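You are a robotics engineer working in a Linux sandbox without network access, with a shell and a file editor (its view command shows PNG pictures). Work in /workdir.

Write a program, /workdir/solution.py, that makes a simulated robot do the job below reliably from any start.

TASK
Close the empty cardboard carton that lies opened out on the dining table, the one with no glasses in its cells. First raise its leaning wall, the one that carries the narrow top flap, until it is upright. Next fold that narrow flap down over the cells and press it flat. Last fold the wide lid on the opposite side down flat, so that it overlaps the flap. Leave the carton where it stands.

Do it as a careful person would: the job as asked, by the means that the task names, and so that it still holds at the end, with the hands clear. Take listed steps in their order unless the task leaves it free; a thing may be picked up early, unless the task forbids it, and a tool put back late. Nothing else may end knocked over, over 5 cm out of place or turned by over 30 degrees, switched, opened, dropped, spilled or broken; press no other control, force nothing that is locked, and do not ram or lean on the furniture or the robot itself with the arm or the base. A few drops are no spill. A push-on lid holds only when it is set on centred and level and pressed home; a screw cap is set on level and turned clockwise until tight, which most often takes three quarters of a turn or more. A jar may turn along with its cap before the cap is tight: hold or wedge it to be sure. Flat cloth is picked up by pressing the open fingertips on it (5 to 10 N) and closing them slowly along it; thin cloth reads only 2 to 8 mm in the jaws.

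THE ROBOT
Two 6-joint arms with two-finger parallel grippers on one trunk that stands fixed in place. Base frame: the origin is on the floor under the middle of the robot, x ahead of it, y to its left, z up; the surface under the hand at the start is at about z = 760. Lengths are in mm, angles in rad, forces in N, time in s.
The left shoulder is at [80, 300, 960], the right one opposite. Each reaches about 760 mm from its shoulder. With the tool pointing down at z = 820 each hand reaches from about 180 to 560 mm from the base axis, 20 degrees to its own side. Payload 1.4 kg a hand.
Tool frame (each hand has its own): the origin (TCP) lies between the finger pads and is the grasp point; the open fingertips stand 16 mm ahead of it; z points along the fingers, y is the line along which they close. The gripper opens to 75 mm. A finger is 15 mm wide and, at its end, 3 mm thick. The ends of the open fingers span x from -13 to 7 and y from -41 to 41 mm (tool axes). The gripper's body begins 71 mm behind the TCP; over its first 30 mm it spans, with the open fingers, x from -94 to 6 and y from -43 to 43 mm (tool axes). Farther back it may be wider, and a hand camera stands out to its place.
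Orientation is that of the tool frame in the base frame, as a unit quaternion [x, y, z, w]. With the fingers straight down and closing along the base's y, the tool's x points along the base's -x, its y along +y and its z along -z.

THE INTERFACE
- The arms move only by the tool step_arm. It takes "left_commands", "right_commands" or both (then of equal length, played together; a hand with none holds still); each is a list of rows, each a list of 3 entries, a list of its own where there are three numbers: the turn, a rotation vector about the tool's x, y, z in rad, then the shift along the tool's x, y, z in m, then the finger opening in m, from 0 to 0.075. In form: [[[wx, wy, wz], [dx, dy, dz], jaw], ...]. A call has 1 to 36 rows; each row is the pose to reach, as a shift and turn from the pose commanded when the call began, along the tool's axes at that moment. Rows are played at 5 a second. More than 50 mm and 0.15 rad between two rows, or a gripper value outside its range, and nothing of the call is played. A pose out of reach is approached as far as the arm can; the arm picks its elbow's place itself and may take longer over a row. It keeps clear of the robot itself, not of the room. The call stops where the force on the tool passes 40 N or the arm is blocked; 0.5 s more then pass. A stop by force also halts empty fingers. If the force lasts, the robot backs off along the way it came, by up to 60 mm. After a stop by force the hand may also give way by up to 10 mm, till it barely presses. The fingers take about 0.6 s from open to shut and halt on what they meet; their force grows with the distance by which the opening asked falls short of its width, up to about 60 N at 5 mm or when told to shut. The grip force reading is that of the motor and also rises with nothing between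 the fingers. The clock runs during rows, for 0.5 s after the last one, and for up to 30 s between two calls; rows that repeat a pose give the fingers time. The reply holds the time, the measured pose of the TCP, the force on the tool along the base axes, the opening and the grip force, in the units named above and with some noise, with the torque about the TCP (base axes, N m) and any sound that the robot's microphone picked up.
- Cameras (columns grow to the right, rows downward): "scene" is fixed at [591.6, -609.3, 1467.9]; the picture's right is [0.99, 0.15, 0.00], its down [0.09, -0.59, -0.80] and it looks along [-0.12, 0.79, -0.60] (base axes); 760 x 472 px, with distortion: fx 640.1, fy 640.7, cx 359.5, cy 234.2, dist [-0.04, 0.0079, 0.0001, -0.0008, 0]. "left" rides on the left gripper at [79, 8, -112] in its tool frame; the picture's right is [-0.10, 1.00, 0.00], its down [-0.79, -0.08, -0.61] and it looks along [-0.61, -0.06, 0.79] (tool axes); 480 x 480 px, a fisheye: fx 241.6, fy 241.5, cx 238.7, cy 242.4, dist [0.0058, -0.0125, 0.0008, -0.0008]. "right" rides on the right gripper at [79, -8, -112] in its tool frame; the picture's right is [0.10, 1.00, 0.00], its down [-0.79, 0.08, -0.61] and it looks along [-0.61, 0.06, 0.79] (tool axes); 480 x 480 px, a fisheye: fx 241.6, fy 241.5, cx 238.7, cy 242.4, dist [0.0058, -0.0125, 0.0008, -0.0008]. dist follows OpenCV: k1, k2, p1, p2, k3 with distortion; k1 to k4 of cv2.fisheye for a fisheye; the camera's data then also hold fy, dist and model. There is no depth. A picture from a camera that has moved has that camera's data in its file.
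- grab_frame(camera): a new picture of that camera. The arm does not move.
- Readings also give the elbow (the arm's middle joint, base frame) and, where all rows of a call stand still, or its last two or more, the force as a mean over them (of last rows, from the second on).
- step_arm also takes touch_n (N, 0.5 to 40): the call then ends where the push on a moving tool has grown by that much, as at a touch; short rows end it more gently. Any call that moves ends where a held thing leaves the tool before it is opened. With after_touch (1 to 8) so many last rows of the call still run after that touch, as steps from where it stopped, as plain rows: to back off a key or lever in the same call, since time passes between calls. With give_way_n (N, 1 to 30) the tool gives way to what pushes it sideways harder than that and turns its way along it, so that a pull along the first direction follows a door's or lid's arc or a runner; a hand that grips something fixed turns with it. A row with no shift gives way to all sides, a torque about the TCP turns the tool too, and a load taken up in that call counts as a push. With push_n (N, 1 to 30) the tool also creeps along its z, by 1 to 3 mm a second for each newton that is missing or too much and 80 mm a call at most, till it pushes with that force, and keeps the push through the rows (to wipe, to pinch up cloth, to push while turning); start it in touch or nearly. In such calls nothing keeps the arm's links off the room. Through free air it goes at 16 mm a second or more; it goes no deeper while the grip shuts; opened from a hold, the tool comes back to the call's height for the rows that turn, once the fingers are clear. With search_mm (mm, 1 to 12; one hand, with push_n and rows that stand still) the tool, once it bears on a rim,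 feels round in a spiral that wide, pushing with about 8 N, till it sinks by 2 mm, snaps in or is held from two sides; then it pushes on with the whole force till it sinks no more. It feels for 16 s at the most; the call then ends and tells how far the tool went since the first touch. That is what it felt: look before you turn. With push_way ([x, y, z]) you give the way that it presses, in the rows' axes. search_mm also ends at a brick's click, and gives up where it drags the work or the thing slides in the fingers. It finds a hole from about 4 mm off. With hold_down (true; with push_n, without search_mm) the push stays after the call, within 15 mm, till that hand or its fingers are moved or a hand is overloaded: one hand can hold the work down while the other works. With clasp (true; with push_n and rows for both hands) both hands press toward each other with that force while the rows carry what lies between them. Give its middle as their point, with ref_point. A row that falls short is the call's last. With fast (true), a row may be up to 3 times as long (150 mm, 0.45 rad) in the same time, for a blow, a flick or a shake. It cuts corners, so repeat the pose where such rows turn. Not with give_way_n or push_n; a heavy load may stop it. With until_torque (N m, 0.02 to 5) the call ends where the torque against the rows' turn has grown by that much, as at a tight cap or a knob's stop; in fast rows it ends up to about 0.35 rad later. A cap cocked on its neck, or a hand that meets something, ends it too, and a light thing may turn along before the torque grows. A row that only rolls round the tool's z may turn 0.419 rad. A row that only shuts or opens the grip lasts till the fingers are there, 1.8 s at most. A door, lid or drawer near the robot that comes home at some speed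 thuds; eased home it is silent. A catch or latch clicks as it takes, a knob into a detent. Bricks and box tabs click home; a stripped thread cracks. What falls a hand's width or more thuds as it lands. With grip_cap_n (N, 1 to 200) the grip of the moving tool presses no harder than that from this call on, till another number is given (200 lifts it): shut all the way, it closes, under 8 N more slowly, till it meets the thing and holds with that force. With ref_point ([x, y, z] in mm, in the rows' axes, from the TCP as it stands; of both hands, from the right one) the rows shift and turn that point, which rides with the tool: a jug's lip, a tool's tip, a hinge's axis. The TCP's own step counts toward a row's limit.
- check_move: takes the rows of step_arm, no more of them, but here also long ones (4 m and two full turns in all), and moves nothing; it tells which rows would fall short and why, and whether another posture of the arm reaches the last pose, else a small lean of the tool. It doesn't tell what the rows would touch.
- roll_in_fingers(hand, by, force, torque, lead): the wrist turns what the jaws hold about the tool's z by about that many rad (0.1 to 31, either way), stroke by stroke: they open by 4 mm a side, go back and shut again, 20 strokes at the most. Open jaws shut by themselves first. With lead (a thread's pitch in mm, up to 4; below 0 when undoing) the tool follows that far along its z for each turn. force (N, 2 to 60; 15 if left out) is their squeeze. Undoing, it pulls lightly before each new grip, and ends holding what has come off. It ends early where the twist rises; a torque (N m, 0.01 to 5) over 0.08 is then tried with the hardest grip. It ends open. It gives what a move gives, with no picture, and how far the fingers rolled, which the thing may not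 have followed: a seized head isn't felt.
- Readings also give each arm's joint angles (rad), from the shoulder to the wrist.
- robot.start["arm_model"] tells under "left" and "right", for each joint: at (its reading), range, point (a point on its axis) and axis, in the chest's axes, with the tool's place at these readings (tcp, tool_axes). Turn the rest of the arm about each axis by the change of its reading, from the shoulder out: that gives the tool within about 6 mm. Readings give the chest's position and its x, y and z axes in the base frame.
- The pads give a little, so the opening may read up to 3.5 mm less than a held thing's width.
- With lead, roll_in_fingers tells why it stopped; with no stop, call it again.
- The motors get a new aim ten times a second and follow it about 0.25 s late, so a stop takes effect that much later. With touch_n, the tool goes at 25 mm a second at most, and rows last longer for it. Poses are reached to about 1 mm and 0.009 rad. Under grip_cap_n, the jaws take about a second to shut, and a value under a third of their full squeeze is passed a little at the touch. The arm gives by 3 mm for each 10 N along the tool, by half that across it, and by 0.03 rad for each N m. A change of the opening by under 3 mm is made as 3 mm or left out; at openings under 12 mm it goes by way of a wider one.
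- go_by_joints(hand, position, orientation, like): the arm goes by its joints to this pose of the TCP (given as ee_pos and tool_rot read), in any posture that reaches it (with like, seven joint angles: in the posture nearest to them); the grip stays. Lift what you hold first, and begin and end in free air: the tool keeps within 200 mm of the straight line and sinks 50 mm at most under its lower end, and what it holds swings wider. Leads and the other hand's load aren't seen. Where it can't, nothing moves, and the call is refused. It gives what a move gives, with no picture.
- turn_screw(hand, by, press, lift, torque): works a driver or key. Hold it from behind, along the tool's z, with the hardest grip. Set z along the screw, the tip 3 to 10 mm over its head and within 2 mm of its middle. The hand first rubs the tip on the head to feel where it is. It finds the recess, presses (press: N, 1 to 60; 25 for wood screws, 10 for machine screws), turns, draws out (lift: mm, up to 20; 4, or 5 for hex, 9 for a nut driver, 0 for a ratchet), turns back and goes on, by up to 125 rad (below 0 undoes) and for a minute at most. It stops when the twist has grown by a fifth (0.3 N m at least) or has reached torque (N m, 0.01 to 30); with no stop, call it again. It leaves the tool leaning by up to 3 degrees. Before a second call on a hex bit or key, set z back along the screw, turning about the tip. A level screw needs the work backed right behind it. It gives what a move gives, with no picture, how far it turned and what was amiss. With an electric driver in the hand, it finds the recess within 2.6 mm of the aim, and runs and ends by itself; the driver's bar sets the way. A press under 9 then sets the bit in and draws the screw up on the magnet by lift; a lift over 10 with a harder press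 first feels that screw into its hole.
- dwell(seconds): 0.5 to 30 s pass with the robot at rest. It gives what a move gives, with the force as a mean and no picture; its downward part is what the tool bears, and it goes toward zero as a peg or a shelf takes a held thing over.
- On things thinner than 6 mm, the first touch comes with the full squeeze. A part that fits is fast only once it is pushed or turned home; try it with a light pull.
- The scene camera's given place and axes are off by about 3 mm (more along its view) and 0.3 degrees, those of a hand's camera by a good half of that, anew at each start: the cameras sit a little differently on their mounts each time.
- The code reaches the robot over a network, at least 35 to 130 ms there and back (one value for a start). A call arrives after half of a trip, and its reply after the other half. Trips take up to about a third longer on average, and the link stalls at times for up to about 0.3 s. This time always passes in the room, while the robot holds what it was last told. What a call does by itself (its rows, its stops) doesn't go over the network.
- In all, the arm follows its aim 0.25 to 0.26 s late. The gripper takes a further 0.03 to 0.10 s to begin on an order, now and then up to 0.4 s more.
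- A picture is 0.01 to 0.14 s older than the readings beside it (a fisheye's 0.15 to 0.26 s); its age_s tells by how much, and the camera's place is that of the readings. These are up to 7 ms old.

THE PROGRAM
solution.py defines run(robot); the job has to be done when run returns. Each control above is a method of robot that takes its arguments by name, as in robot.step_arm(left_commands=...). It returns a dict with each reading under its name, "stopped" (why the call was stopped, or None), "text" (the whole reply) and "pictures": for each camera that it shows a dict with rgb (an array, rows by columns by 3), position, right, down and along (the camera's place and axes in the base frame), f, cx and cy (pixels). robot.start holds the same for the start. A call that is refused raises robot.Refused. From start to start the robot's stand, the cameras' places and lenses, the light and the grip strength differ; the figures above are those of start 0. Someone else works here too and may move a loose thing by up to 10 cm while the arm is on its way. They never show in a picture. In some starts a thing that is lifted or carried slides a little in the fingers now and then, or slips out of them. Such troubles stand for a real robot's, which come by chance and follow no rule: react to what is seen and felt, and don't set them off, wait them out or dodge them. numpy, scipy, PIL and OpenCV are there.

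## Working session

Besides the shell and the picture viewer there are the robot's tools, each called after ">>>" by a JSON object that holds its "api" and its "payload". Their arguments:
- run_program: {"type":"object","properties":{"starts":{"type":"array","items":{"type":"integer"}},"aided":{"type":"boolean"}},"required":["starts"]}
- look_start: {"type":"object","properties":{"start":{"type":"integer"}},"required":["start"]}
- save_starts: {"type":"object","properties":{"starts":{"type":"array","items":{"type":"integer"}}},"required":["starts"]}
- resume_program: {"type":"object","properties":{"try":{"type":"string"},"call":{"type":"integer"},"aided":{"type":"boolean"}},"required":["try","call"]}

Start 0 reads:
clock: 0.0
left_ee_pos: [397.2, 300.6, 884.9]
left_tool_rot: [0.003, 1.0, 0.003, 0.001]
left_wrist_force: [0.1, -0.3, 0.1]
left_ft_torque: [0.03, 0.01, 0.02]
left_finger_gap: 74.9
left_finger_force: 0.1
left_joint angles: [0.002, 0.466, 0.0, 1.628, 1.045, 1.576, -0.007]
left_elbow: [199.2, 300.1, 1196.0]
right_ee_pos: [396.6, -299.3, 884.0]
right_tool_rot: [-0.005, 1.0, -0.004, -0.001]
right_wrist_force: [-0.2, 1.7, -1.3]
right_ft_torque: [-0.03, 0.0, 0.01]
right_finger_gap: 74.9
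right_finger_force: 0.1
right_joint angles: [0.005, 0.468, 0.0, 1.63, 1.045, 1.578, -0.005]
right_elbow: [198.9, -299.1, 1196.2]
chest position: [-0.1, -0.2, 960.0]
chest axes: [[1.0, 0.0, 0.0], [0.0, 1.0, 0.0], [0.0, 0.0, 1.0]]
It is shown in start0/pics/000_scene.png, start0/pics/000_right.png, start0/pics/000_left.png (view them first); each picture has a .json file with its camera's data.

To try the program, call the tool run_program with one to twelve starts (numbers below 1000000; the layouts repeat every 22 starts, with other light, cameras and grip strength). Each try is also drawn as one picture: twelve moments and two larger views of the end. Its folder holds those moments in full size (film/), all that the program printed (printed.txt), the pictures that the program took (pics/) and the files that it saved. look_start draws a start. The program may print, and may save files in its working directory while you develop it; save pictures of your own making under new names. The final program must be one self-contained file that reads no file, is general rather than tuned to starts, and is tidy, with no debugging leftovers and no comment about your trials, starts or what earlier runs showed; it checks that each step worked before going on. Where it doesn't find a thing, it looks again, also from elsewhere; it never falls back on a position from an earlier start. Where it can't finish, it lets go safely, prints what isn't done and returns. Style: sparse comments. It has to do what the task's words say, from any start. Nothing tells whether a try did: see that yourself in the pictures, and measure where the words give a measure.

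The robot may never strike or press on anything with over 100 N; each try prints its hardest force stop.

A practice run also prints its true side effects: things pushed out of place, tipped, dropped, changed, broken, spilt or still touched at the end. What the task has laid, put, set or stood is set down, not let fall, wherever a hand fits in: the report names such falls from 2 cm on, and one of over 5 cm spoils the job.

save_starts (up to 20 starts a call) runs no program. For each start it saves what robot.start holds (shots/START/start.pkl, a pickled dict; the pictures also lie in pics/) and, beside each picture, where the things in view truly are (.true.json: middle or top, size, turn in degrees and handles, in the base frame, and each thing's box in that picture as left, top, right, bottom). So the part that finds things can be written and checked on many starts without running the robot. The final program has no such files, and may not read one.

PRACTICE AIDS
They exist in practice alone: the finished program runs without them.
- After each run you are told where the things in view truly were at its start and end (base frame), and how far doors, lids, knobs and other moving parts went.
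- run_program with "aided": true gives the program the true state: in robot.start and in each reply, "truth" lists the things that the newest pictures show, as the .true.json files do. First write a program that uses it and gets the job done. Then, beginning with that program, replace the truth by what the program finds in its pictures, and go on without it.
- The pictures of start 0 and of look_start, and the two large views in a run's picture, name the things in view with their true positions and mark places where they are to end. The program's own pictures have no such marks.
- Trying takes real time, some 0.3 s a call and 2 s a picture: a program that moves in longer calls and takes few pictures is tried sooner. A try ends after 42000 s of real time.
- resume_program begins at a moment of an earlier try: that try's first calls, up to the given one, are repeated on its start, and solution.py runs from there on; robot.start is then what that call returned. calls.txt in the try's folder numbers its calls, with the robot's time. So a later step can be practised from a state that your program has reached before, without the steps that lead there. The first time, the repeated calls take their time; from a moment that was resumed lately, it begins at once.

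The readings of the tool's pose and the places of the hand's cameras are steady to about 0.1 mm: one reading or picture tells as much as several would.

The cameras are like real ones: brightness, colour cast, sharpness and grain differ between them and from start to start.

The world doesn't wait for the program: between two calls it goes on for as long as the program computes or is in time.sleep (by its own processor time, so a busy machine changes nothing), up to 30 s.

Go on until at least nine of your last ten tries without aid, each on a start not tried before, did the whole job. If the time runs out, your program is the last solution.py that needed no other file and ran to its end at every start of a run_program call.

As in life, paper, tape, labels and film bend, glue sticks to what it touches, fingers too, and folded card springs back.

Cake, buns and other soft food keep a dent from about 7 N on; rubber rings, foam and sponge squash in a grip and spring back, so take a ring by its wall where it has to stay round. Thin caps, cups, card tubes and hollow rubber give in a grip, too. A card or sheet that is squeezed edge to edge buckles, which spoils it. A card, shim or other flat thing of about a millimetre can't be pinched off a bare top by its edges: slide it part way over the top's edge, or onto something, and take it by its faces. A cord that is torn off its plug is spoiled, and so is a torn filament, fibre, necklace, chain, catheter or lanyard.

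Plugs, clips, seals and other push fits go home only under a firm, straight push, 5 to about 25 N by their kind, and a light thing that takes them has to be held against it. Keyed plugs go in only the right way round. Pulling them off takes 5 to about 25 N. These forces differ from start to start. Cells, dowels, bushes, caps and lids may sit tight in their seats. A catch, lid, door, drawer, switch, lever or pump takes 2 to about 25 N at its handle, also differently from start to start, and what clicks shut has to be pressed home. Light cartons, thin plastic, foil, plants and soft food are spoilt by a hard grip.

```bash
cd /workdir; ls -laR . | head -50; cat start0/pics/*.json; nproc; python3 -c "import cv2, scipy, numpy; print(cv2.__version__, scipy.__version__, numpy.__version__)"
```

```text
.:
total 16
drwxr-xr-x  4 agent agent 4096 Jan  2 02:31 .
drwxr-xr-x 22 root  root  4096 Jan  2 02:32 ..
drwxr-xr-x  2 agent agent 4096 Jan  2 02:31 pics
drwxr-xr-x  3 agent agent 4096 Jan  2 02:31 start0

./pics:
total 8
drwxr-xr-x 2 agent agent 4096 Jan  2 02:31 .
drwxr-xr-x 4 agent agent 4096 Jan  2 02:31 ..

./start0:
total 12
drwxr-xr-x 3 agent agent 4096 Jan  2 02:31 .
drwxr-xr-x 4 agent agent 4096 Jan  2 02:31 ..
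drwxr-xr-x 2 agent agent 4096 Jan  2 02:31 pics

./start0/pics:
total 1056
drwxr-xr-x 2 agent agent   4096 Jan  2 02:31 .
drwxr-xr-x 3 agent agent   4096 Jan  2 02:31 ..
-rw-r--r-- 1 agent agent    273 Jan  1  1970 000_left.json
-rw-r--r-- 1 agent agent 291711 Jan  1  1970 000_left.png
-rw-r--r-- 1 agent agent    274 Jan  1  1970 000_right.json
-rw-r--r-- 1 agent agent 257889 Jan  1  1970 000_right.png
-rw-r--r-- 1 agent agent    272 Jan  1  1970 000_scene.json
-rw-r--r-- 1 agent agent 506748 Jan  1  1970 000_scene.png
{"position": [318.9, 308.1, 997.7], "right": [0.1061, 0.9944, 0.0046], "down": [0.7851, -0.0865, 0.6133], "along": [0.6103, -0.0615, -0.7898], "f": 241.6, "cx": 238.7, "cy": 242.4, "fy": 241.5, "dist": [0.0058, -0.0125, 0.0008, -0.0008], "model": "fisheye", "age_s": 0.196}{"position": [317.6, -306.6, 995.3], "right": [-0.1075, 0.9942, -0.0074], "down": [0.7877, 0.0897, 0.6095], "along": [0.6067, 0.0597, -0.7927], "f": 241.6, "cx": 238.7, "cy": 242.4, "fy": 241.5, "dist": [0.0058, -0.0125, 0.0008, -0.0008], "model": "fisheye", "age_s": 0.179}{"position": [591.6, -609.3, 1467.9], "right": [0.988, 0.1543, 0.0], "down": [0.0921, -0.5896, -0.8025], "along": [-0.1238, 0.7928, -0.5967], "f": 640.1, "cx": 359.5, "cy": 234.2, "fy": 640.7, "dist": [-0.04, 0.0079, 0.0001, -0.0008, 0], "model": "radial", "age_s": 0.104}2
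4.12.0 1.16.1 2.3.5
```

View /workdir/start0/pics/000_scene.png

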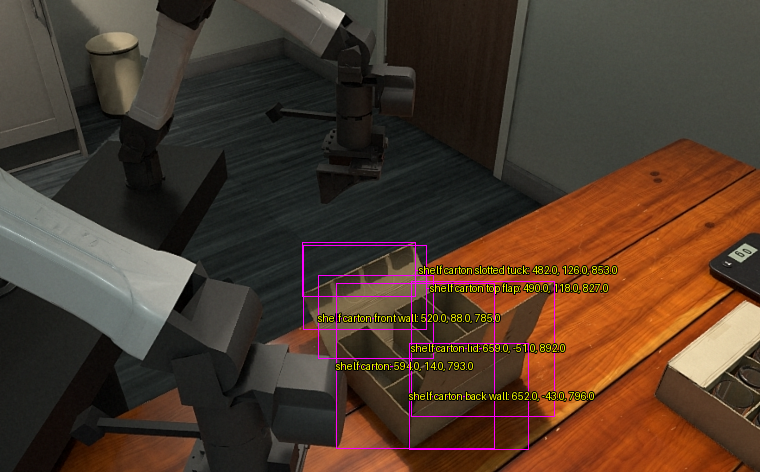

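View /workdir/start0/pics/000_right.png

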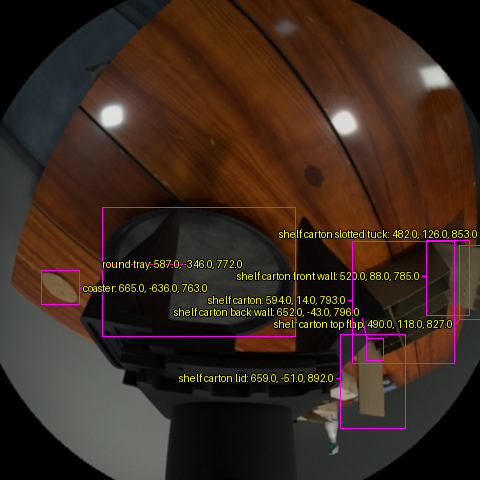

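View /workdir/start0/pics/000_left.png

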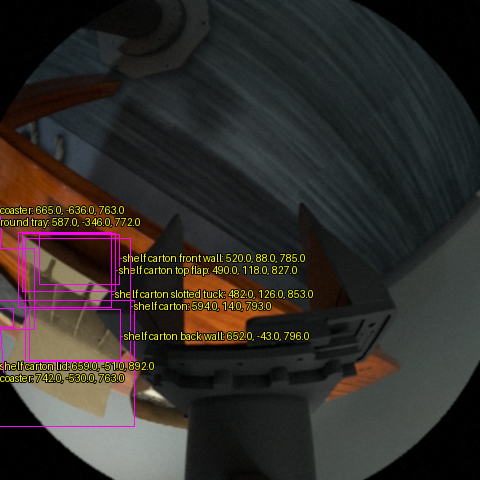

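>>> {"api": "save_starts", "payload": {"starts": [0,1,2,3,4,5,6,7,8,9,10,11,12,13,14,15,16,17,18,19]}}

```text
shots/0: start.pkl, pics/000_scene.true.json, pics/000_right.true.json, pics/000_left.true.json
shots/1: start.pkl, pics/000_scene.true.json, pics/000_right.true.json, pics/000_left.true.json
shots/2: start.pkl, pics/000_scene.true.json, pics/000_right.true.json, pics/000_left.true.json
shots/3: start.pkl, pics/000_scene.true.json, pics/000_right.true.json, pics/000_left.true.json
shots/4: start.pkl, pics/000_scene.true.json, pics/000_right.true.json, pics/000_left.true.json
shots/5: start.pkl, pics/000_scene.true.json, pics/000_right.true.json, pics/000_left.true.json
shots/6: start.pkl, pics/000_scene.true.json, pics/000_right.true.json, pics/000_left.true.json
shots/7: start.pkl, pics/000_scene.true.json, pics/000_right.true.json, pics/000_left.true.json
shots/8: start.pkl, pics/000_scene.true.json, pics/000_right.true.json, pics/000_left.true.json
shots/9: start.pkl, pics/000_scene.true.json, pics/000_right.true.json, pics/000_left.true.json
shots/10: start.pkl, pics/000_scene.true.json, pics/000_right.true.json, pics/000_left.true.json
shots/11: start.pkl, pics/000_scene.true.json, pics/000_right.true.json, pics/000_left.true.json
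shots/12: start.pkl, pics/000_scene.true.json, pics/000_right.true.json, pics/000_left.true.json
shots/13: start.pkl, pics/000_scene.true.json, pics/000_right.true.json, pics/000_left.true.json
shots/14: start.pkl, pics/000_scene.true.json, pics/000_right.true.json, pics/000_left.true.json
shots/15: start.pkl, pics/000_scene.true.json, pics/000_right.true.json, pics/000_left.true.json
shots/16: start.pkl, pics/000_scene.true.json, pics/000_right.true.json, pics/000_left.true.json
shots/17: start.pkl, pics/000_scene.true.json, pics/000_right.true.json, pics/000_left.true.json
shots/18: start.pkl, pics/000_scene.true.json, pics/000_right.true.json, pics/000_left.true.json
shots/19: start.pkl, pics/000_scene.true.json, pics/000_right.true.json, pics/000_left.true.json
```

>>> {"api": "save_starts", "payload": {"starts": [20,21,22,23,24,25,26,27,28,29,30,31,32,33,34,35,36,37,38,39]}}

```text
shots/20: start.pkl, pics/000_scene.true.json, pics/000_right.true.json, pics/000_left.true.json
shots/21: start.pkl, pics/000_scene.true.json, pics/000_right.true.json, pics/000_left.true.json
shots/22: start.pkl, pics/000_scene.true.json, pics/000_right.true.json, pics/000_left.true.json
shots/23: start.pkl, pics/000_scene.true.json, pics/000_right.true.json, pics/000_left.true.json
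shots/24: start.pkl, pics/000_scene.true.json, pics/000_right.true.json, pics/000_left.true.json
shots/25: start.pkl, pics/000_scene.true.json, pics/000_right.true.json, pics/000_left.true.json
shots/26: start.pkl, pics/000_scene.true.json, pics/000_right.true.json, pics/000_left.true.json
shots/27: start.pkl, pics/000_scene.true.json, pics/000_right.true.json, pics/000_left.true.json
shots/28: start.pkl, pics/000_scene.true.json, pics/000_right.true.json, pics/000_left.true.json
shots/29: start.pkl, pics/000_scene.true.json, pics/000_right.true.json, pics/000_left.true.json
shots/30: start.pkl, pics/000_scene.true.json, pics/000_right.true.json, pics/000_left.true.json
shots/31: start.pkl, pics/000_scene.true.json, pics/000_right.true.json, pics/000_left.true.json
shots/32: start.pkl, pics/000_scene.true.json, pics/000_right.true.json, pics/000_left.true.json
shots/33: start.pkl, pics/000_scene.true.json, pics/000_right.true.json, pics/000_left.true.json
shots/34: start.pkl, pics/000_scene.true.json, pics/000_right.true.json, pics/000_left.true.json
shots/35: start.pkl, pics/000_scene.true.json, pics/000_right.true.json, pics/000_left.true.json
shots/36: start.pkl, pics/000_scene.true.json, pics/000_right.true.json, pics/000_left.true.json
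shots/37: start.pkl, pics/000_scene.true.json, pics/000_right.true.json, pics/000_left.true.json
shots/38: start.pkl, pics/000_scene.true.json, pics/000_right.true.json, pics/000_left.true.json
shots/39: start.pkl, pics/000_scene.true.json, pics/000_right.true.json, pics/000_left.true.json
```

```bash
cd /workdir; ls shots/0 shots/0/pics; cat shots/0/pics/000_scene.true.json; python3 -c "
import pickle
d=pickle.load(open('shots/0/start.pkl','rb'))
for k,v in d.items():
    if k=='pictures':
        for c,p in v.items(): print(c,{a:(b if a!='rgb' else b.shape) for a,b in p.items()})
    else: print(k,repr(v))
"
```

```text
shots/0:
pics
start.pkl

shots/0/pics:
000_left.json
000_left.png
000_left.true.json
000_right.json
000_right.png
000_right.true.json
000_scene.json
000_scene.png
000_scene.true.json
{"time_s": 0.0, "things": [{"name": "shelf carton front wall", "centre": [520.0, 88.0, 785.0], "handles": [[505.0, 103.0, 806.0]], "moves": "turns", "axis": [-0.71, -0.71, 0.0], "pivot": [536.0, 72.0, 762.0], "now": 45.2, "shut_open": [0.0, 90.0], "box": [318, 275, 433, 358]}, {"name": "shelf carton top flap", "centre": [490.0, 118.0, 827.0], "handles": [[477.0, 131.0, 845.0]], "moves": "turns", "axis": [-0.71, -0.71, 0.0], "pivot": [503.0, 105.0, 808.0], "now": 90.0, "shut_open": [0.0, 100.0], "box": [303, 245, 426, 329]}, {"name": "shelf carton lid", "centre": [659.0, -51.0, 892.0], "handles": [[667.0, -59.0, 951.0]], "moves": "turns", "axis": [0.71, 0.71, 0.0], "pivot": [652.0, -43.0, 830.0], "now": 100.0, "shut_open": [0.0, 100.0], "box": [411, 281, 554, 416]}, {"name": "shelf carton slotted tuck", "centre": [482.0, 126.0, 853.0], "moves": "turns", "axis": [0.71, 0.71, 0.0], "pivot": [477.0, 131.0, 846.0], "now": 0.0, "shut_open": [0.0, 80.0], "box": [302, 242, 415, 296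]}, {"name": "round tray", "centre": [587.0, -346.0, 772.0], "size": [280.0, 280.0, 24.0], "yaw": -135.0, "tilt": 0, "foot_top_z": [760.0, 784.0]}, {"name": "shelf carton", "centre": [594.0, 14.0, 793.0], "size": [208.0, 164.0, 66.0], "yaw": -135.0, "tilt": 0, "foot_top_z": [760.0, 825.0], "box": [336, 283, 494, 448]}, {"name": "shelf carton back wall", "centre": [652.0, -43.0, 796.0], "handles": [[652.0, -43.0, 826.0]], "moves": "turns", "axis": [0.71, 0.71, 0.0], "pivot": [652.0, -43.0, 762.0], "now": 0.0, "shut_open": [0.0, 90.0], "box": [409, 343, 528, 449]}, {"name": "coaster", "centre": [742.0, -530.0, 763.0], "size": [90.0, 90.0, 6.0], "yaw": -135.0, "tilt": 0, "foot_top_z": [760.0, 766.0]}, {"name": "coaster", "centre": [665.0, -636.0, 763.0], "size": [90.0, 90.0, 6.0], "yaw": -115.0, "tilt": 0, "foot_top_z": [760.0, 766.0]}]}stopped None
text 'clock: 0.0\nleft_ee_pos: [397.2, 300.6, 884.9]\nleft_tool_rot: [0.003, 1.0, 0.003, 0.001]\nleft_wrist_force: [0.1, -0.3, 0.1]\nleft_ft_torque: [0.03, 0.01, 0.02]\nleft_finger_gap: 74.9\nleft_finger_force: 0.1\nleft_joint angles: [0.002, 0.466, 0.0, 1.628, 1.045, 1.576, -0.007]\nleft_elbow: [199.2, 300.1, 1196.0]\nright_ee_pos: [396.6, -299.3, 884.0]\nright_tool_rot: [-0.005, 1.0, -0.004, -0.001]\nright_wrist_force: [-0.2, 1.7, -1.3]\nright_ft_torque: [-0.03, 0.0, 0.01]\nright_finger_gap: 74.9\nright_finger_force: 0.1\nright_joint angles: [0.005, 0.468, 0.0, 1.63, 1.045, 1.578, -0.005]\nright_elbow: [198.9, -299.1, 1196.2]\nchest position: [-0.1, -0.2, 960.0]\nchest axes: [[1.0, 0.0, 0.0], [0.0, 1.0, 0.0], [0.0, 0.0, 1.0]]'
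clock 0.0
left_ee_pos [397.2, 300.6, 884.9]
left_tool_rot [0.003, 1.0, 0.003, 0.001]
left_wrist_force [0.1, -0.3, 0.1]
left_ft_torque [0.03, 0.01, 0.02]
left_finger_gap 74.9
left_finger_force 0.1
left_joint angles [0.002, 0.466, 0.0, 1.628, 1.045, 1.576, -0.007]
left_elbow [199.2, 300.1, 1196.0]
right_ee_pos [396.6, -299.3, 884.0]
right_tool_rot [-0.005, 1.0, -0.004, -0.001]
right_wrist_force [-0.2, 1.7, -1.3]
right_ft_torque [-0.03, 0.0, 0.01]
right_finger_gap 74.9
right_finger_force 0.1
right_joint angles [0.005, 0.468, 0.0, 1.63, 1.045, 1.578, -0.005]
right_elbow [198.9, -299.1, 1196.2]
chest position [-0.1, -0.2, 960.0]
chest axes [[1.0, 0.0, 0.0], [0.0, 1.0, 0.0], [0.0, 0.0, 1.0]]
scene {'position': array([ 591.6, -609.3, 1467.9]), 'right': array([0.988 , 0.1543, 0.    ]), 'down': array([ 0.0921, -0.5896, -0.8025]), 'along': array([-0.1238,  0.7928, -0.5967]), 'f': 640.1, 'cx': 359.5, 'cy': 234.2, 'fy': 640.7, 'dist': array([-0.04  ,  0.0079,  0.0001, -0.0008,  0.    ]), 'model': 'radial', 'age_s': 0.104, 'rgb': (472, 760, 3)}
right {'position': array([ 317.6, -306.6,  995.3]), 'right': array([-0.1075,  0.9942, -0.0074]), 'down': array([0.7877, 0.0897, 0.6095]), 'along': array([ 0.6067,  0.0597, -0.7927]), 'f': 241.6, 'cx': 238.7, 'cy': 242.4, 'fy': 241.5, 'dist': array([ 0.0058, -0.0125,  0.0008, -0.0008]), 'model': 'fisheye', 'age_s': 0.179, 'rgb': (480, 480, 3)}
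left {'position': array([318.9, 308.1, 997.7]), 'right': array([0.1061, 0.9944, 0.0046]), 'down': array([ 0.7851, -0.0865,  0.6133]), 'along': array([ 0.6103, -0.0615, -0.7898]), 'f': 241.6, 'cx': 238.7, 'cy': 242.4, 'fy': 241.5, 'dist': array([ 0.0058, -0.0125,  0.0008, -0.0008]), 'model': 'fisheye', 'age_s': 0.196, 'rgb': (480, 480, 3)}
arm_model {'left': {'at': [0.00157, 0.46635, 0.0, 1.62804, 1.0451, 1.57586, -0.00611], 'range': [[-2.58309, 3.01942], [-1.53589, 2.05949], [0.0, 0.0], [0.03491, 3.05433], [-1.53589, 1.53589], [0.03491, 3.10669], [-2.05949, 2.05949]], 'point': [[60.0, 300.0, -40.9], [80.0, 299.9, 0.0], [80.0, 299.9, 0.0], [198.7, 299.8, 235.8], [440.9, 299.4, 165.3], [480.5, 299.4, 91.3], [441.1, 299.6, 56.0]], 'axis': [[0.0, 0.0, -1.0], [0.0015, 1.0, 0.0], [0.0, 0.0, 0.0], [0.0015, 1.0, 0.0], [0.0015, 1.0, 0.0], [1.0, -0.0015, 0.0021], [-0.0021, -0.005, 1.0]], 'slides': [False, False, False, False, False, False, False], 'tcp': [397.4, 300.6, -75.1], 'tool_axes': [[-1.0, 0.0076, -0.002], [0.0076, 1.0, 0.005], [0.0021, 0.005, -1.0]]}, 'right': {'at': [0.00576, 0.4681, 0.0, 1.62996, 1.04598, 1.5776, -0.00524], 'range': [[-2.58309, 3.01942], [-1.53589, 2.05949], [0.0, 0.0], [0.03491, 3.05433], [-1.53589, 1.53589], [0.03491, 3.10669], [-2.05949, 2.05949]], 'point': [[60.0, -300.0, -40.9], [80.0, -299.9, 0.0], [80.0, -299.9, 0.0], [199.1, -299.2, 235.6], [441.0, -297.8, 164.1], [480.4, -297.6, 90.0], [440.8, -298.1, 54.8]], 'axis': [[0.0, 0.0, 1.0], [-0.0057, 1.0, 0.0], [0.0, 0.0, 0.0], [-0.0057, 1.0, 0.0], [-0.0057, 1.0, 0.0], [-1.0, -0.0057, 0.0025], [-0.0024, -0.0067, -1.0]], 'slides': [False, False, False, False, False, False, False], 'tcp': [396.5, -299.4, -76.0], 'tool_axes': [[-0.9999, -0.011, 0.0025], [-0.011, 0.9999, -0.0067], [-0.0024, -0.0067, -1.0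]]}}
```

```bash
cd /workdir; mkdir -p v; python3 -c "
import cv2,numpy as np
for part in range(2):
    ims=[]
    for s in range(part*12,part*12+12):
        im=cv2.imread(f'shots/{s}/pics/000_scene.png')
        cv2.putText(im,str(s),(10,30),0,1,(0,255,255),2)
        ims.append(cv2.resize(im,(640,398)))
    cv2.imwrite(f'v/m{part}.png',np.vstack([np.hstack(ims[i*3:i*3+3]) for i in range(4)]))
"
```

```text
(no output)
```

View /workdir/v/m0.png

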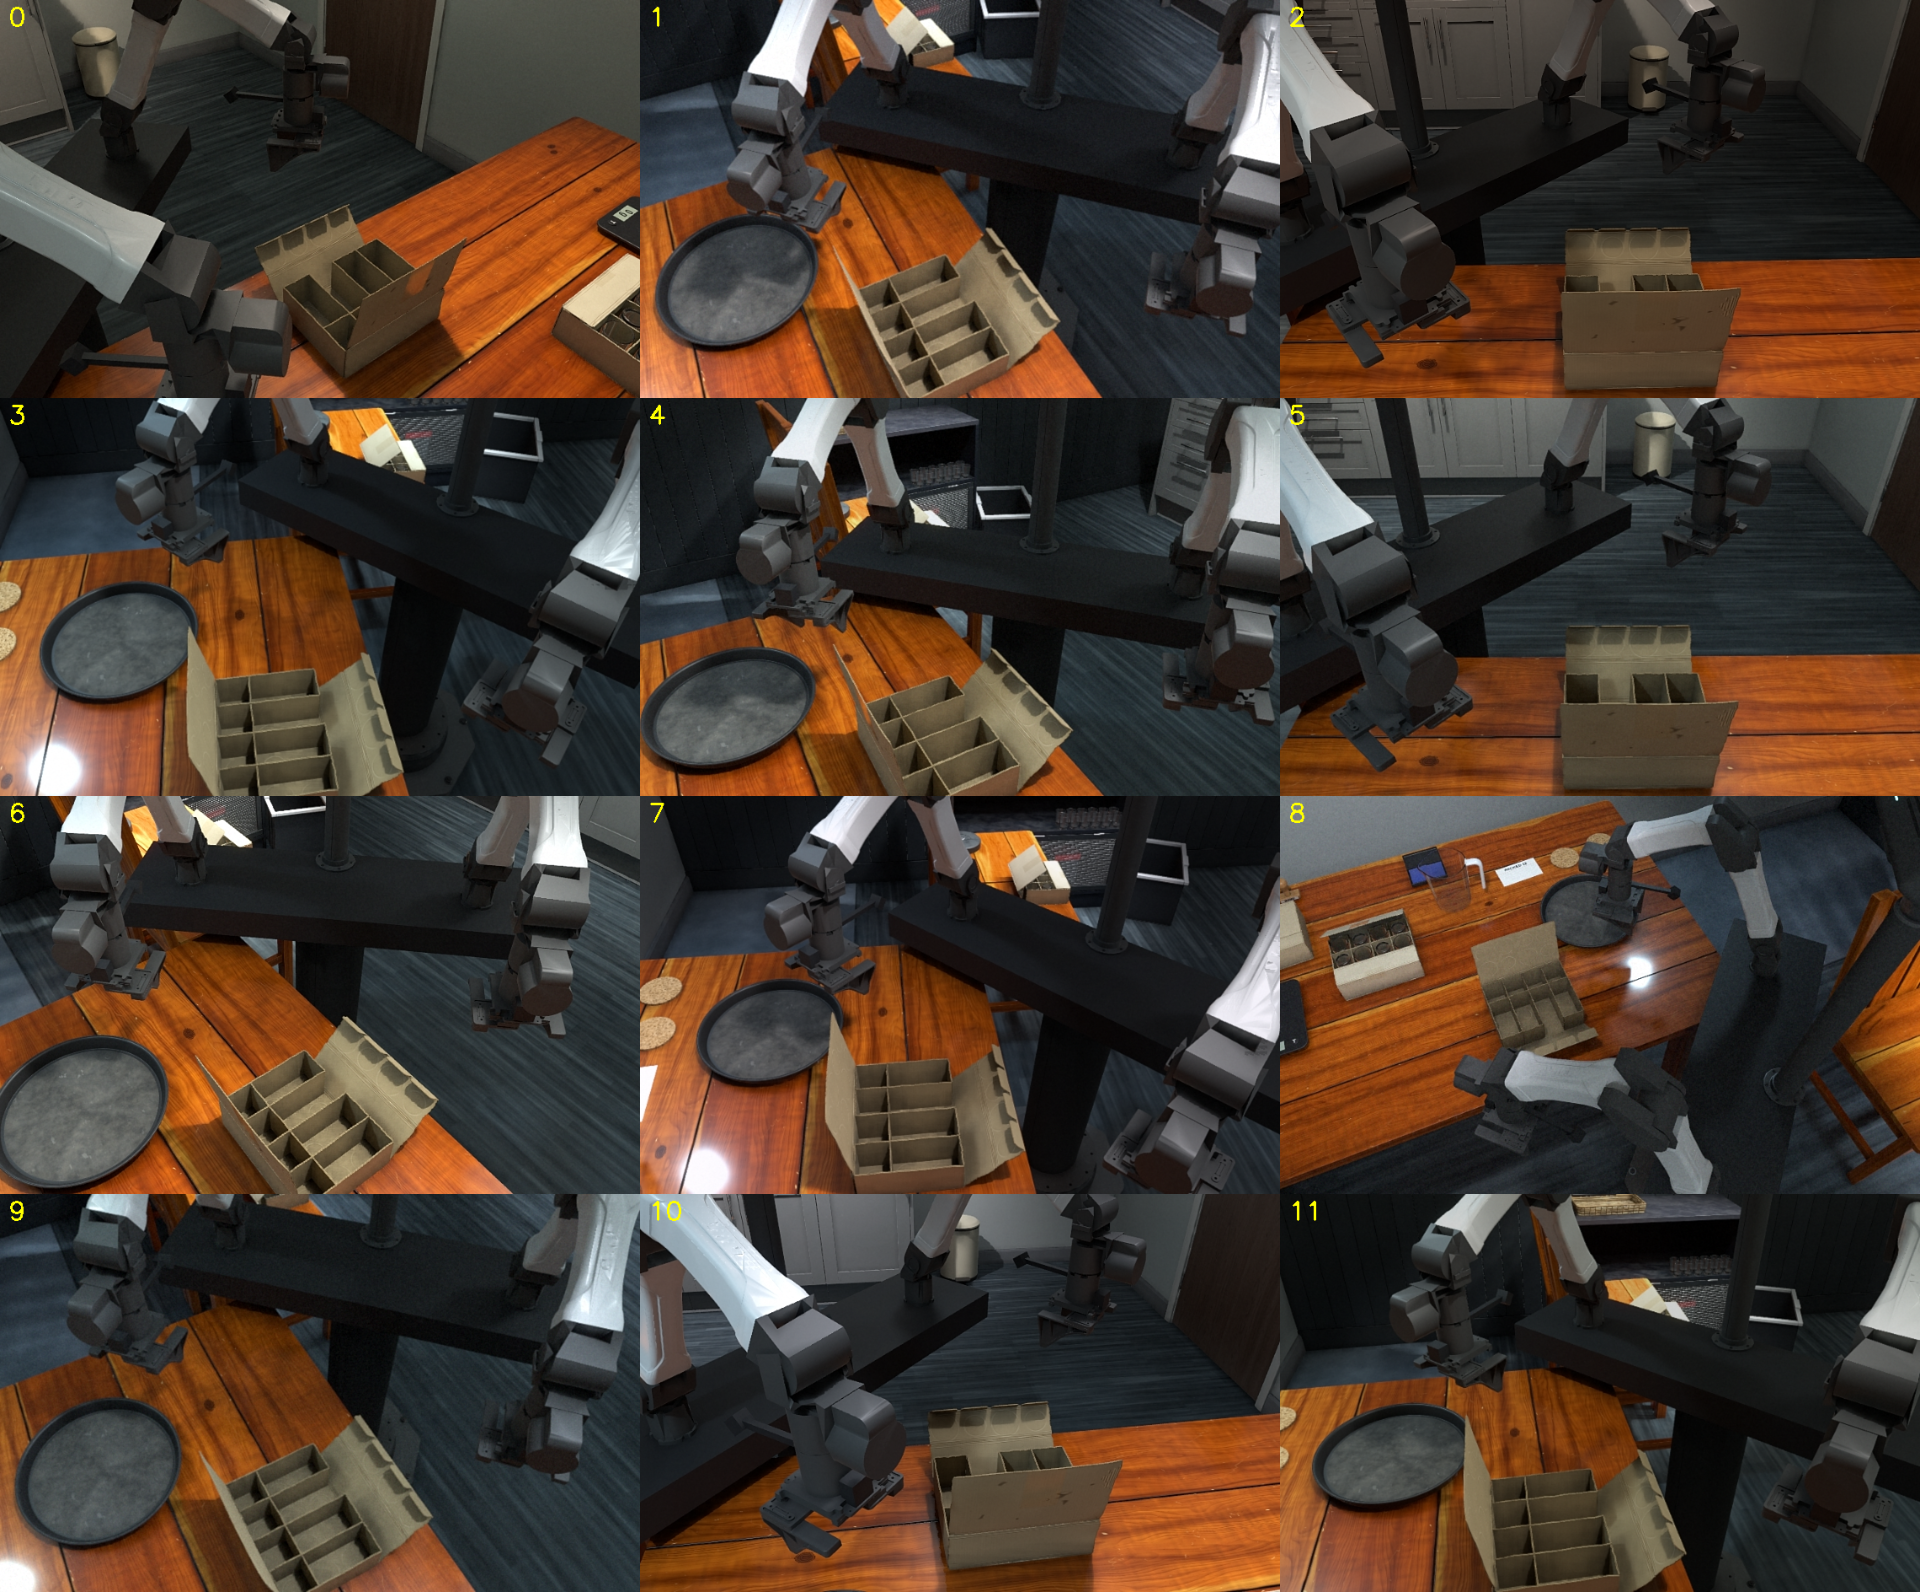

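View /workdir/v/m1.png

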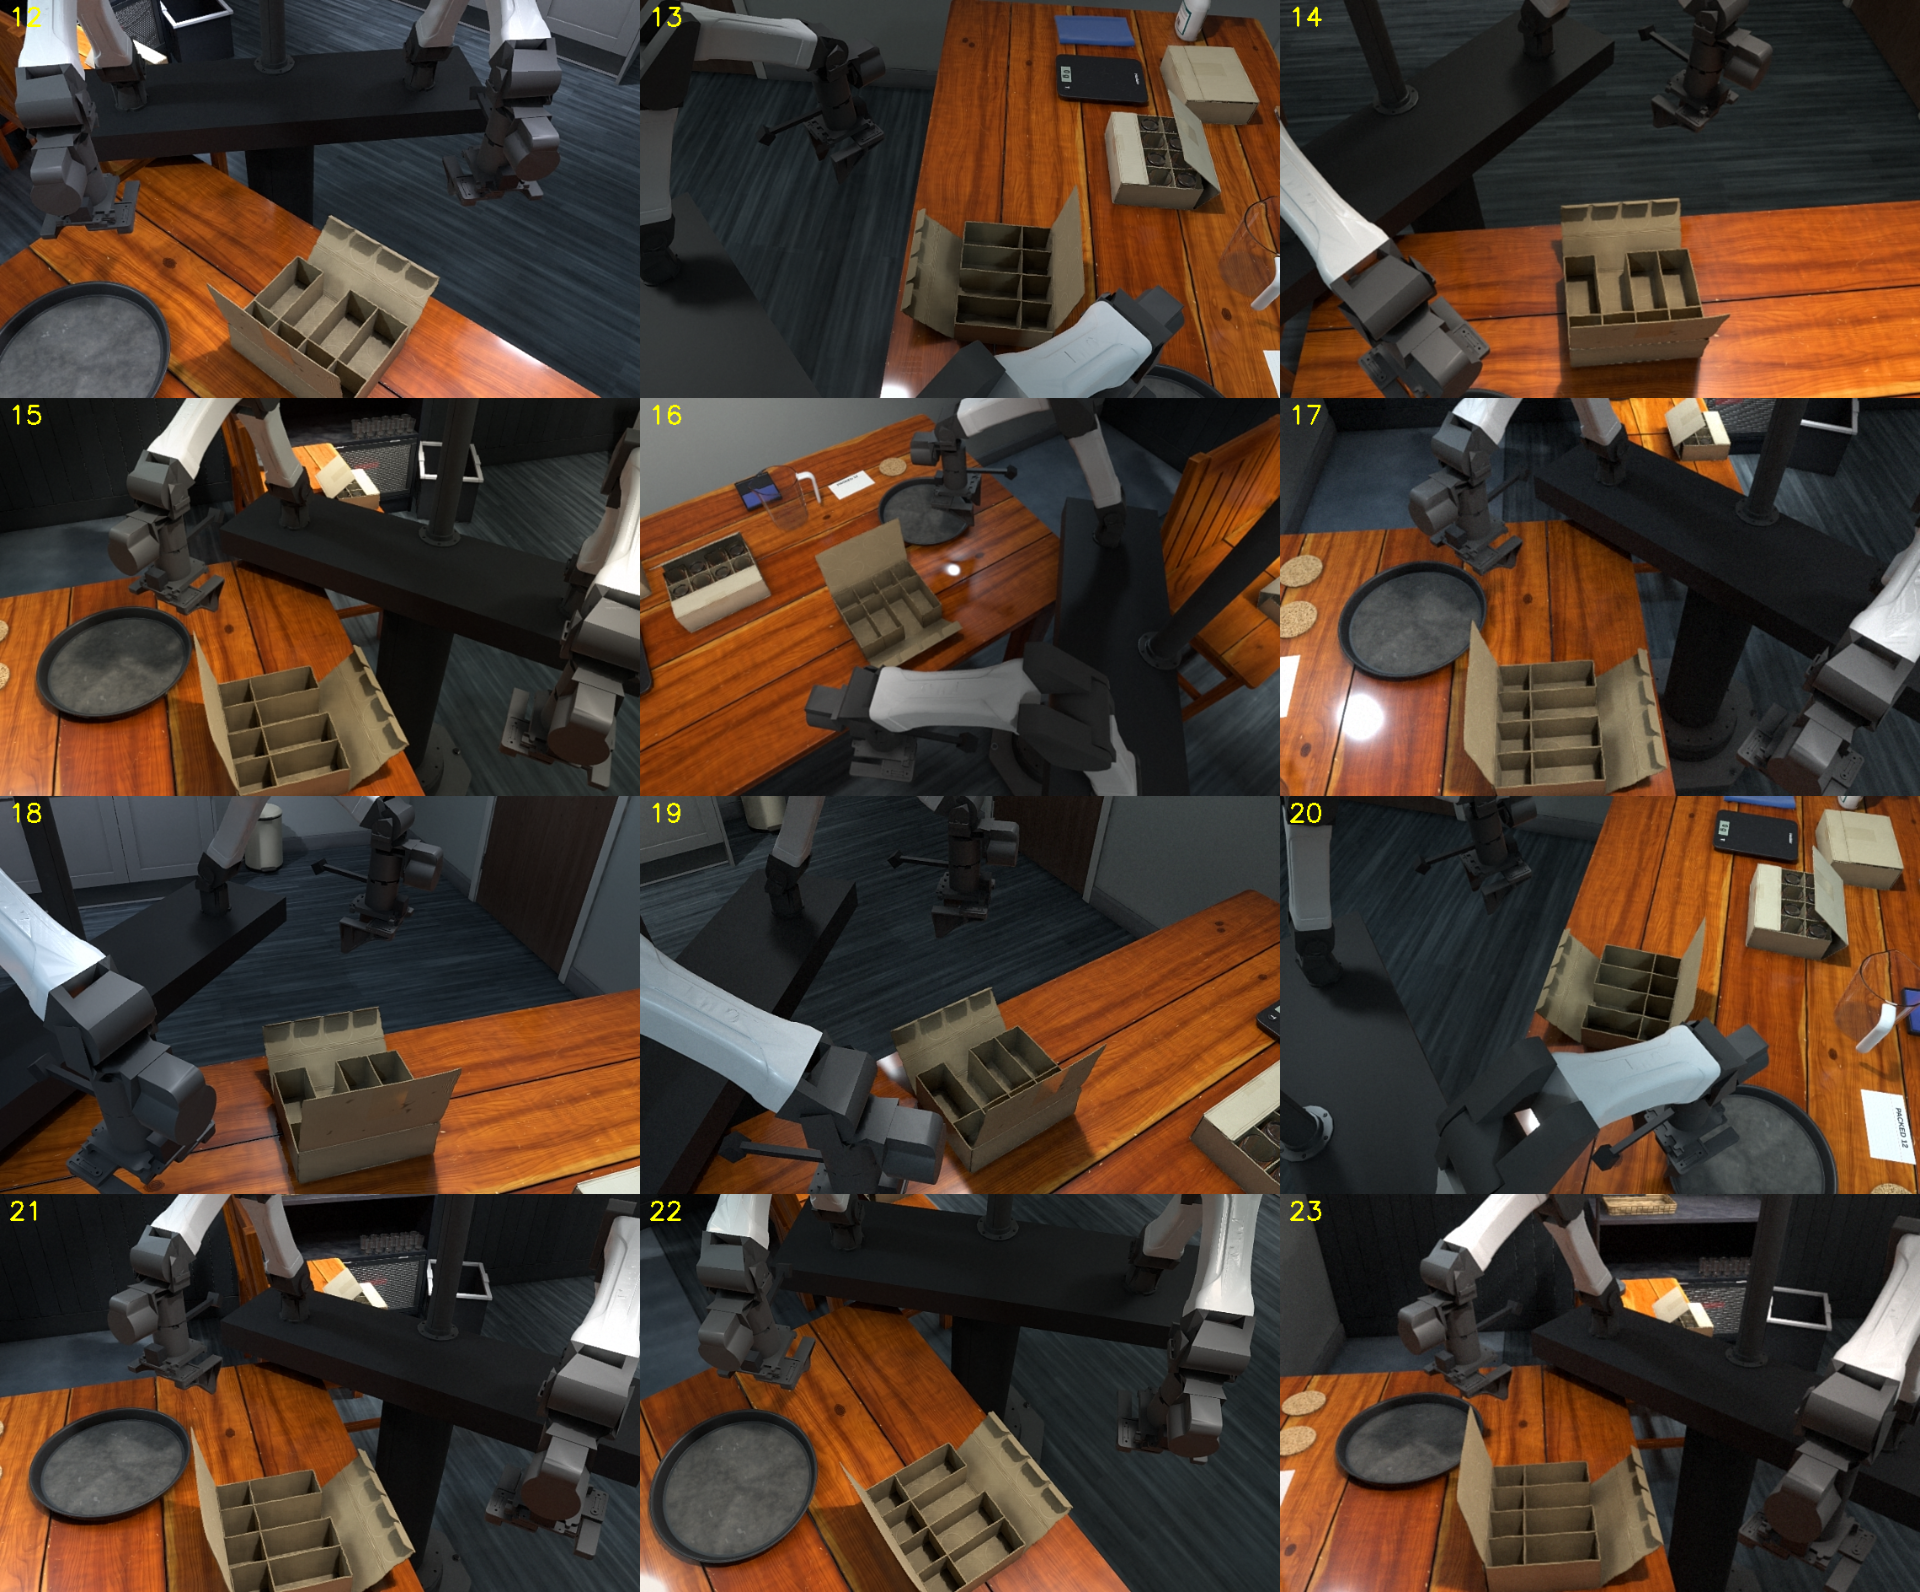

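```bash
cd /workdir; python3 -c "
import json,pickle,numpy as np
for s in range(40):
    T={}
    for c in ['scene','left','right']:
        for t in json.load(open(f'shots/{s}/pics/000_{c}.true.json'))['things']: T[t['name']]=t
    d=pickle.load(open(f'shots/{s}/start.pkl','rb'))
    c=T['shelf carton']
    print(s,c['centre'],c['size'],c['yaw'],[ (T['shelf carton '+k]['now']) for k in ['front wall','top flap','slotted tuck','lid','back wall']], d['pictures']['scene']['position'], d['pictures']['scene']['f'],d['pictures']['scene']['rgb'].shape, d['left_ee_pos'],d['chest position'])
"
python3 -c "
import json
T={}
for s in range(40):
  for c in ['scene','left','right']:
    for t in json.load(open(f'/workdir/shots/{s}/pics/000_{c}.true.json'))['things']: T.setdefault(t['name'],(s,t))
for k,v in T.items(): print(v)
"
```

```text
0 [594.0, 14.0, 793.0] [208.0, 164.0, 66.0] -135.0 [45.2, 90.0, 0.0, 100.0, 0.0] [ 591.6 -609.3 1467.9] 640.1 (472, 760, 3) [397.2, 300.6, 884.9] [-0.1, -0.2, 960.0]
1 [523.0, -57.0, 793.0] [208.0, 164.0, 66.0] -135.0 [45.2, 90.0, 0.0, 100.0, 0.0] [ 926.1   93.6 1559.1] 640.1 (472, 760, 3) [396.2, 300.8, 884.2] [-0.1, -0.0, 959.9]
2 [559.0, -21.0, 793.0] [208.0, 164.0, 66.0] -135.0 [45.2, 90.0, 0.0, 100.0, 0.0] [ 893.9 -481.3 1363.7] 640.1 (472, 760, 3) [397.6, 299.5, 885.6] [-0.0, 0.2, 960.0]
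3 [594.0, 14.0, 793.0] [208.0, 164.0, 66.0] -135.0 [45.2, 90.0, 0.0, 100.0, 0.0] [ 912.6  302.2 1510.2] 640.1 (472, 760, 3) [396.7, 296.9, 885.8] [0.0, -0.1, 959.9]
4 [523.0, -57.0, 793.0] [208.0, 164.0, 66.0] -135.0 [45.2, 90.0, 0.0, 100.0, 0.0] [1045.9  128.4 1408.5] 640.1 (472, 760, 3) [398.4, 299.6, 885.6] [-0.0, -0.0, 960.1]
5 [559.0, -21.0, 793.0] [208.0, 164.0, 66.0] -135.0 [45.2, 90.0, 0.0, 100.0, 0.0] [ 877.5 -457.8 1413.5] 640.1 (472, 760, 3) [396.8, 301.1, 884.8] [-0.1, -0.1, 960.1]
6 [594.0, 14.0, 793.0] [208.0, 164.0, 66.0] -135.0 [45.2, 90.0, 0.0, 100.0, 0.0] [1000.4   63.2 1506.7] 640.1 (472, 760, 3) [397.5, 303.1, 885.2] [0.0, -0.0, 960.2]
7 [523.0, -57.0, 793.0] [208.0, 164.0, 66.0] -135.0 [45.2, 90.0, 0.0, 100.0, 0.0] [ 884.9  307.2 1518.7] 640.1 (472, 760, 3) [397.9, 303.2, 885.4] [0.1, -0.1, 960.0]
8 [559.0, -21.0, 793.0] [208.0, 164.0, 66.0] -135.0 [45.2, 90.0, 0.0, 100.0, 0.0] [ 175.4  597.8 1915.6] 640.1 (472, 760, 3) [395.8, 300.9, 888.3] [0.0, 0.0, 960.1]
9 [594.0, 14.0, 793.0] [208.0, 164.0, 66.0] -135.0 [45.2, 90.0, 0.0, 100.0, 0.0] [ 900.9  108.4 1596.1] 640.1 (472, 760, 3) [397.4, 300.6, 885.5] [-0.1, -0.0, 960.0]
10 [523.0, -57.0, 793.0] [208.0, 164.0, 66.0] -135.0 [45.2, 90.0, 0.0, 100.0, 0.0] [ 781.2 -566.1 1380. ] 640.1 (472, 760, 3) [398.0, 299.3, 886.9] [-0.1, -0.2, 960.1]
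11 [559.0, -21.0, 793.0] [208.0, 164.0, 66.0] -135.0 [45.2, 90.0, 0.0, 100.0, 0.0] [ 971.2  327.1 1404.9] 640.1 (472, 760, 3) [396.9, 300.0, 885.3] [0.1, -0.0, 960.1]
12 [594.0, 14.0, 793.0] [208.0, 164.0, 66.0] -135.0 [45.2, 90.0, 0.0, 100.0, 0.0] [ 998.5  -52.  1511. ] 640.1 (472, 760, 3) [397.2, 299.0, 884.5] [-0.0, 0.0, 960.0]
13 [523.0, -57.0, 793.0] [208.0, 164.0, 66.0] -135.0 [45.2, 90.0, 0.0, 100.0, 0.0] [ 133.7 -368.8 1626.3] 640.1 (472, 760, 3) [396.2, 297.5, 885.6] [0.0, -0.1, 959.9]
14 [559.0, -21.0, 793.0] [208.0, 164.0, 66.0] -135.0 [45.2, 90.0, 0.0, 100.0, 0.0] [ 750.2 -370.3 1584.9] 640.1 (472, 760, 3) [398.1, 299.3, 886.1] [0.0, 0.0, 960.0]
15 [523.0, -57.0, 793.0] [208.0, 164.0, 66.0] -135.0 [45.2, 90.0, 0.0, 100.0, 0.0] [ 947.9  230.9 1493.2] 640.1 (472, 760, 3) [399.2, 300.3, 886.0] [0.1, -0.0, 960.0]
16 [559.0, -21.0, 793.0] [208.0, 164.0, 66.0] -135.0 [45.2, 90.0, 0.0, 100.0, 0.0] [ 318.6  456.5 1612.4] 478.0 (472, 760, 3) [397.7, 302.8, 884.6] [0.1, 0.1, 960.0]
17 [559.0, -21.0, 793.0] [208.0, 164.0, 66.0] -135.0 [45.2, 90.0, 0.0, 100.0, 0.0] [ 821.9  279.1 1582.8] 640.1 (472, 760, 3) [396.2, 301.1, 884.9] [-0.1, -0.1, 960.0]
18 [559.0, -21.0, 793.0] [208.0, 164.0, 66.0] -135.0 [45.2, 90.0, 0.0, 100.0, 0.0] [ 774.7 -538.4 1422.4] 640.1 (472, 760, 3) [399.1, 300.7, 885.8] [-0.1, -0.1, 960.1]
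19 [559.0, -21.0, 793.0] [208.0, 164.0, 66.0] -135.0 [45.2, 90.0, 0.0, 100.0, 0.0] [ 584.4 -550.7 1516.9] 640.1 (472, 760, 3) [396.3, 300.8, 885.6] [0.0, -0.1, 959.9]
20 [559.0, -21.0, 793.0] [208.0, 164.0, 66.0] -135.0 [45.2, 90.0, 0.0, 100.0, 0.0] [ 191.4 -437.6 1599.8] 581.3 (472, 760, 3) [393.7, 297.2, 892.3] [0.0, 0.0, 959.9]
21 [559.0, -21.0, 793.0] [208.0, 164.0, 66.0] -135.0 [45.2, 90.0, 0.0, 100.0, 0.0] [ 975.7  265.9 1445.2] 640.1 (472, 760, 3) [398.1, 302.7, 885.4] [-0.0, 0.0, 959.9]
22 [594.0, 14.0, 793.0] [208.0, 164.0, 66.0] -135.0 [45.2, 90.0, 0.0, 100.0, 0.0] [ 887.7   72.8 1612.8] 640.1 (472, 760, 3) [397.2, 302.8, 884.9] [0.2, 0.0, 960.1]
23 [523.0, -57.0, 793.0] [208.0, 164.0, 66.0] -135.0 [45.2, 90.0, 0.0, 100.0, 0.0] [ 926.5  362.1 1433.2] 640.1 (472, 760, 3) [396.5, 300.7, 884.4] [0.1, -0.0, 960.0]
24 [559.0, -21.0, 793.0] [208.0, 164.0, 66.0] -135.0 [45.2, 90.0, 0.0, 100.0, 0.0] [ 614.3 -548.6 1506.4] 640.1 (472, 760, 3) [397.5, 296.6, 885.4] [0.0, 0.1, 960.1]
25 [594.0, 14.0, 793.0] [208.0, 164.0, 66.0] -135.0 [45.2, 90.0, 0.0, 100.0, 0.0] [ 845.1   98.7 1639.8] 640.1 (472, 760, 3) [396.2, 300.1, 886.0] [0.0, 0.3, 960.0]
26 [523.0, -57.0, 793.0] [208.0, 164.0, 66.0] -135.0 [45.2, 90.0, 0.0, 100.0, 0.0] [ 829.4 -431.3 1487.5] 640.1 (472, 760, 3) [398.9, 302.6, 885.6] [0.0, -0.2, 960.1]
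27 [559.0, -21.0, 793.0] [208.0, 164.0, 66.0] -135.0 [45.2, 90.0, 0.0, 100.0, 0.0] [ 118.5 -398.1 1603.5] 640.1 (472, 760, 3) [396.5, 298.7, 884.0] [-0.1, -0.0, 959.9]
28 [594.0, 14.0, 793.0] [208.0, 164.0, 66.0] -135.0 [45.2, 90.0, 0.0, 100.0, 0.0] [ 210.5 -534.2 1547.7] 552.1 (472, 760, 3) [397.5, 300.6, 884.9] [0.1, 0.1, 960.0]
29 [523.0, -57.0, 793.0] [208.0, 164.0, 66.0] -135.0 [45.2, 90.0, 0.0, 100.0, 0.0] [ 909.8  199.4 1544.8] 640.1 (472, 760, 3) [397.7, 299.9, 884.9] [0.0, 0.0, 959.9]
30 [559.0, -21.0, 793.0] [208.0, 164.0, 66.0] -135.0 [45.2, 90.0, 0.0, 100.0, 0.0] [ 738.5 -440.4 1540.9] 640.1 (472, 760, 3) [395.6, 299.5, 887.4] [-0.0, -0.0, 960.1]
31 [594.0, 14.0, 793.0] [208.0, 164.0, 66.0] -135.0 [45.2, 90.0, 0.0, 100.0, 0.0] [ 907.6 -459.  1400.2] 640.1 (472, 760, 3) [397.5, 303.2, 885.8] [0.2, -0.1, 960.0]
32 [523.0, -57.0, 793.0] [208.0, 164.0, 66.0] -135.0 [45.2, 90.0, 0.0, 100.0, 0.0] [ 990.1   -4.  1500.9] 640.1 (472, 760, 3) [397.7, 299.2, 887.1] [0.3, 0.1, 960.1]
33 [559.0, -21.0, 793.0] [208.0, 164.0, 66.0] -135.0 [45.2, 90.0, 0.0, 100.0, 0.0] [  95.8 -417.7 1572.9] 640.1 (472, 760, 3) [397.3, 299.0, 885.2] [0.1, 0.1, 960.3]
34 [594.0, 14.0, 793.0] [208.0, 164.0, 66.0] -135.0 [45.2, 90.0, 0.0, 100.0, 0.0] [ 868.2  456.5 1432.7] 640.1 (472, 760, 3) [396.9, 300.8, 884.5] [0.0, 0.1, 960.0]
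35 [523.0, -57.0, 793.0] [208.0, 164.0, 66.0] -135.0 [45.2, 90.0, 0.0, 100.0, 0.0] [ 205.7 -656.8 1895.4] 640.1 (472, 760, 3) [396.9, 300.3, 885.6] [-0.1, 0.1, 960.1]
36 [559.0, -21.0, 793.0] [208.0, 164.0, 66.0] -135.0 [45.2, 90.0, 0.0, 100.0, 0.0] [ 880.3  267.9 1540.4] 640.1 (472, 760, 3) [397.9, 299.8, 886.2] [-0.0, 0.1, 959.9]
37 [523.0, -57.0, 793.0] [208.0, 164.0, 66.0] -135.0 [45.2, 90.0, 0.0, 100.0, 0.0] [ 767.6  292.  1610.4] 640.1 (472, 760, 3) [399.1, 300.5, 885.5] [-0.2, -0.1, 960.1]
38 [559.0, -21.0, 793.0] [208.0, 164.0, 66.0] -135.0 [45.2, 90.0, 0.0, 100.0, 0.0] [ 856.9  434.8 1438.6] 640.1 (472, 760, 3) [397.8, 297.1, 885.1] [0.1, 0.1, 959.8]
39 [559.0, -21.0, 793.0] [208.0, 164.0, 66.0] -135.0 [45.2, 90.0, 0.0, 100.0, 0.0] [ 924.3 -434.  1382.4] 640.1 (472, 760, 3) [395.8, 303.4, 885.0] [-0.1, 0.4, 960.0]
(0, {'name': 'shelf carton front wall', 'centre': [520.0, 88.0, 785.0], 'handles': [[505.0, 103.0, 806.0]], 'moves': 'turns', 'axis': [-0.71, -0.71, 0.0], 'pivot': [536.0, 72.0, 762.0], 'now': 45.2, 'shut_open': [0.0, 90.0], 'box': [318, 275, 433, 358]})
(0, {'name': 'shelf carton top flap', 'centre': [490.0, 118.0, 827.0], 'handles': [[477.0, 131.0, 845.0]], 'moves': 'turns', 'axis': [-0.71, -0.71, 0.0], 'pivot': [503.0, 105.0, 808.0], 'now': 90.0, 'shut_open': [0.0, 100.0], 'box': [303, 245, 426, 329]})
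(0, {'name': 'shelf carton lid', 'centre': [659.0, -51.0, 892.0], 'handles': [[667.0, -59.0, 951.0]], 'moves': 'turns', 'axis': [0.71, 0.71, 0.0], 'pivot': [652.0, -43.0, 830.0], 'now': 100.0, 'shut_open': [0.0, 100.0], 'box': [411, 281, 554, 416]})
(0, {'name': 'shelf carton slotted tuck', 'centre': [482.0, 126.0, 853.0], 'moves': 'turns', 'axis': [0.71, 0.71, 0.0], 'pivot': [477.0, 131.0, 846.0], 'now': 0.0, 'shut_open': [0.0, 80.0], 'box': [302, 242, 415, 296]})
(0, {'name': 'round tray', 'centre': [587.0, -346.0, 772.0], 'size': [280.0, 280.0, 24.0], 'yaw': -135.0, 'tilt': 0, 'foot_top_z': [760.0, 784.0]})
(0, {'name': 'shelf carton', 'centre': [594.0, 14.0, 793.0], 'size': [208.0, 164.0, 66.0], 'yaw': -135.0, 'tilt': 0, 'foot_top_z': [760.0, 825.0], 'box': [336, 283, 494, 448]})
(0, {'name': 'shelf carton back wall', 'centre': [652.0, -43.0, 796.0], 'handles': [[652.0, -43.0, 826.0]], 'moves': 'turns', 'axis': [0.71, 0.71, 0.0], 'pivot': [652.0, -43.0, 762.0], 'now': 0.0, 'shut_open': [0.0, 90.0], 'box': [409, 343, 528, 449]})
(0, {'name': 'coaster', 'centre': [742.0, -530.0, 763.0], 'size': [90.0, 90.0, 6.0], 'yaw': -135.0, 'tilt': 0, 'foot_top_z': [760.0, 766.0]})
(1, {'name': 'index card', 'centre': [778.0, -495.0, 760.0], 'size': [127.0, 76.0, 0.0], 'yaw': -131.0, 'tilt': 0, 'foot_top_z': [760.0, 760.0], 'box': [-46, 424, -7, 486]})
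```

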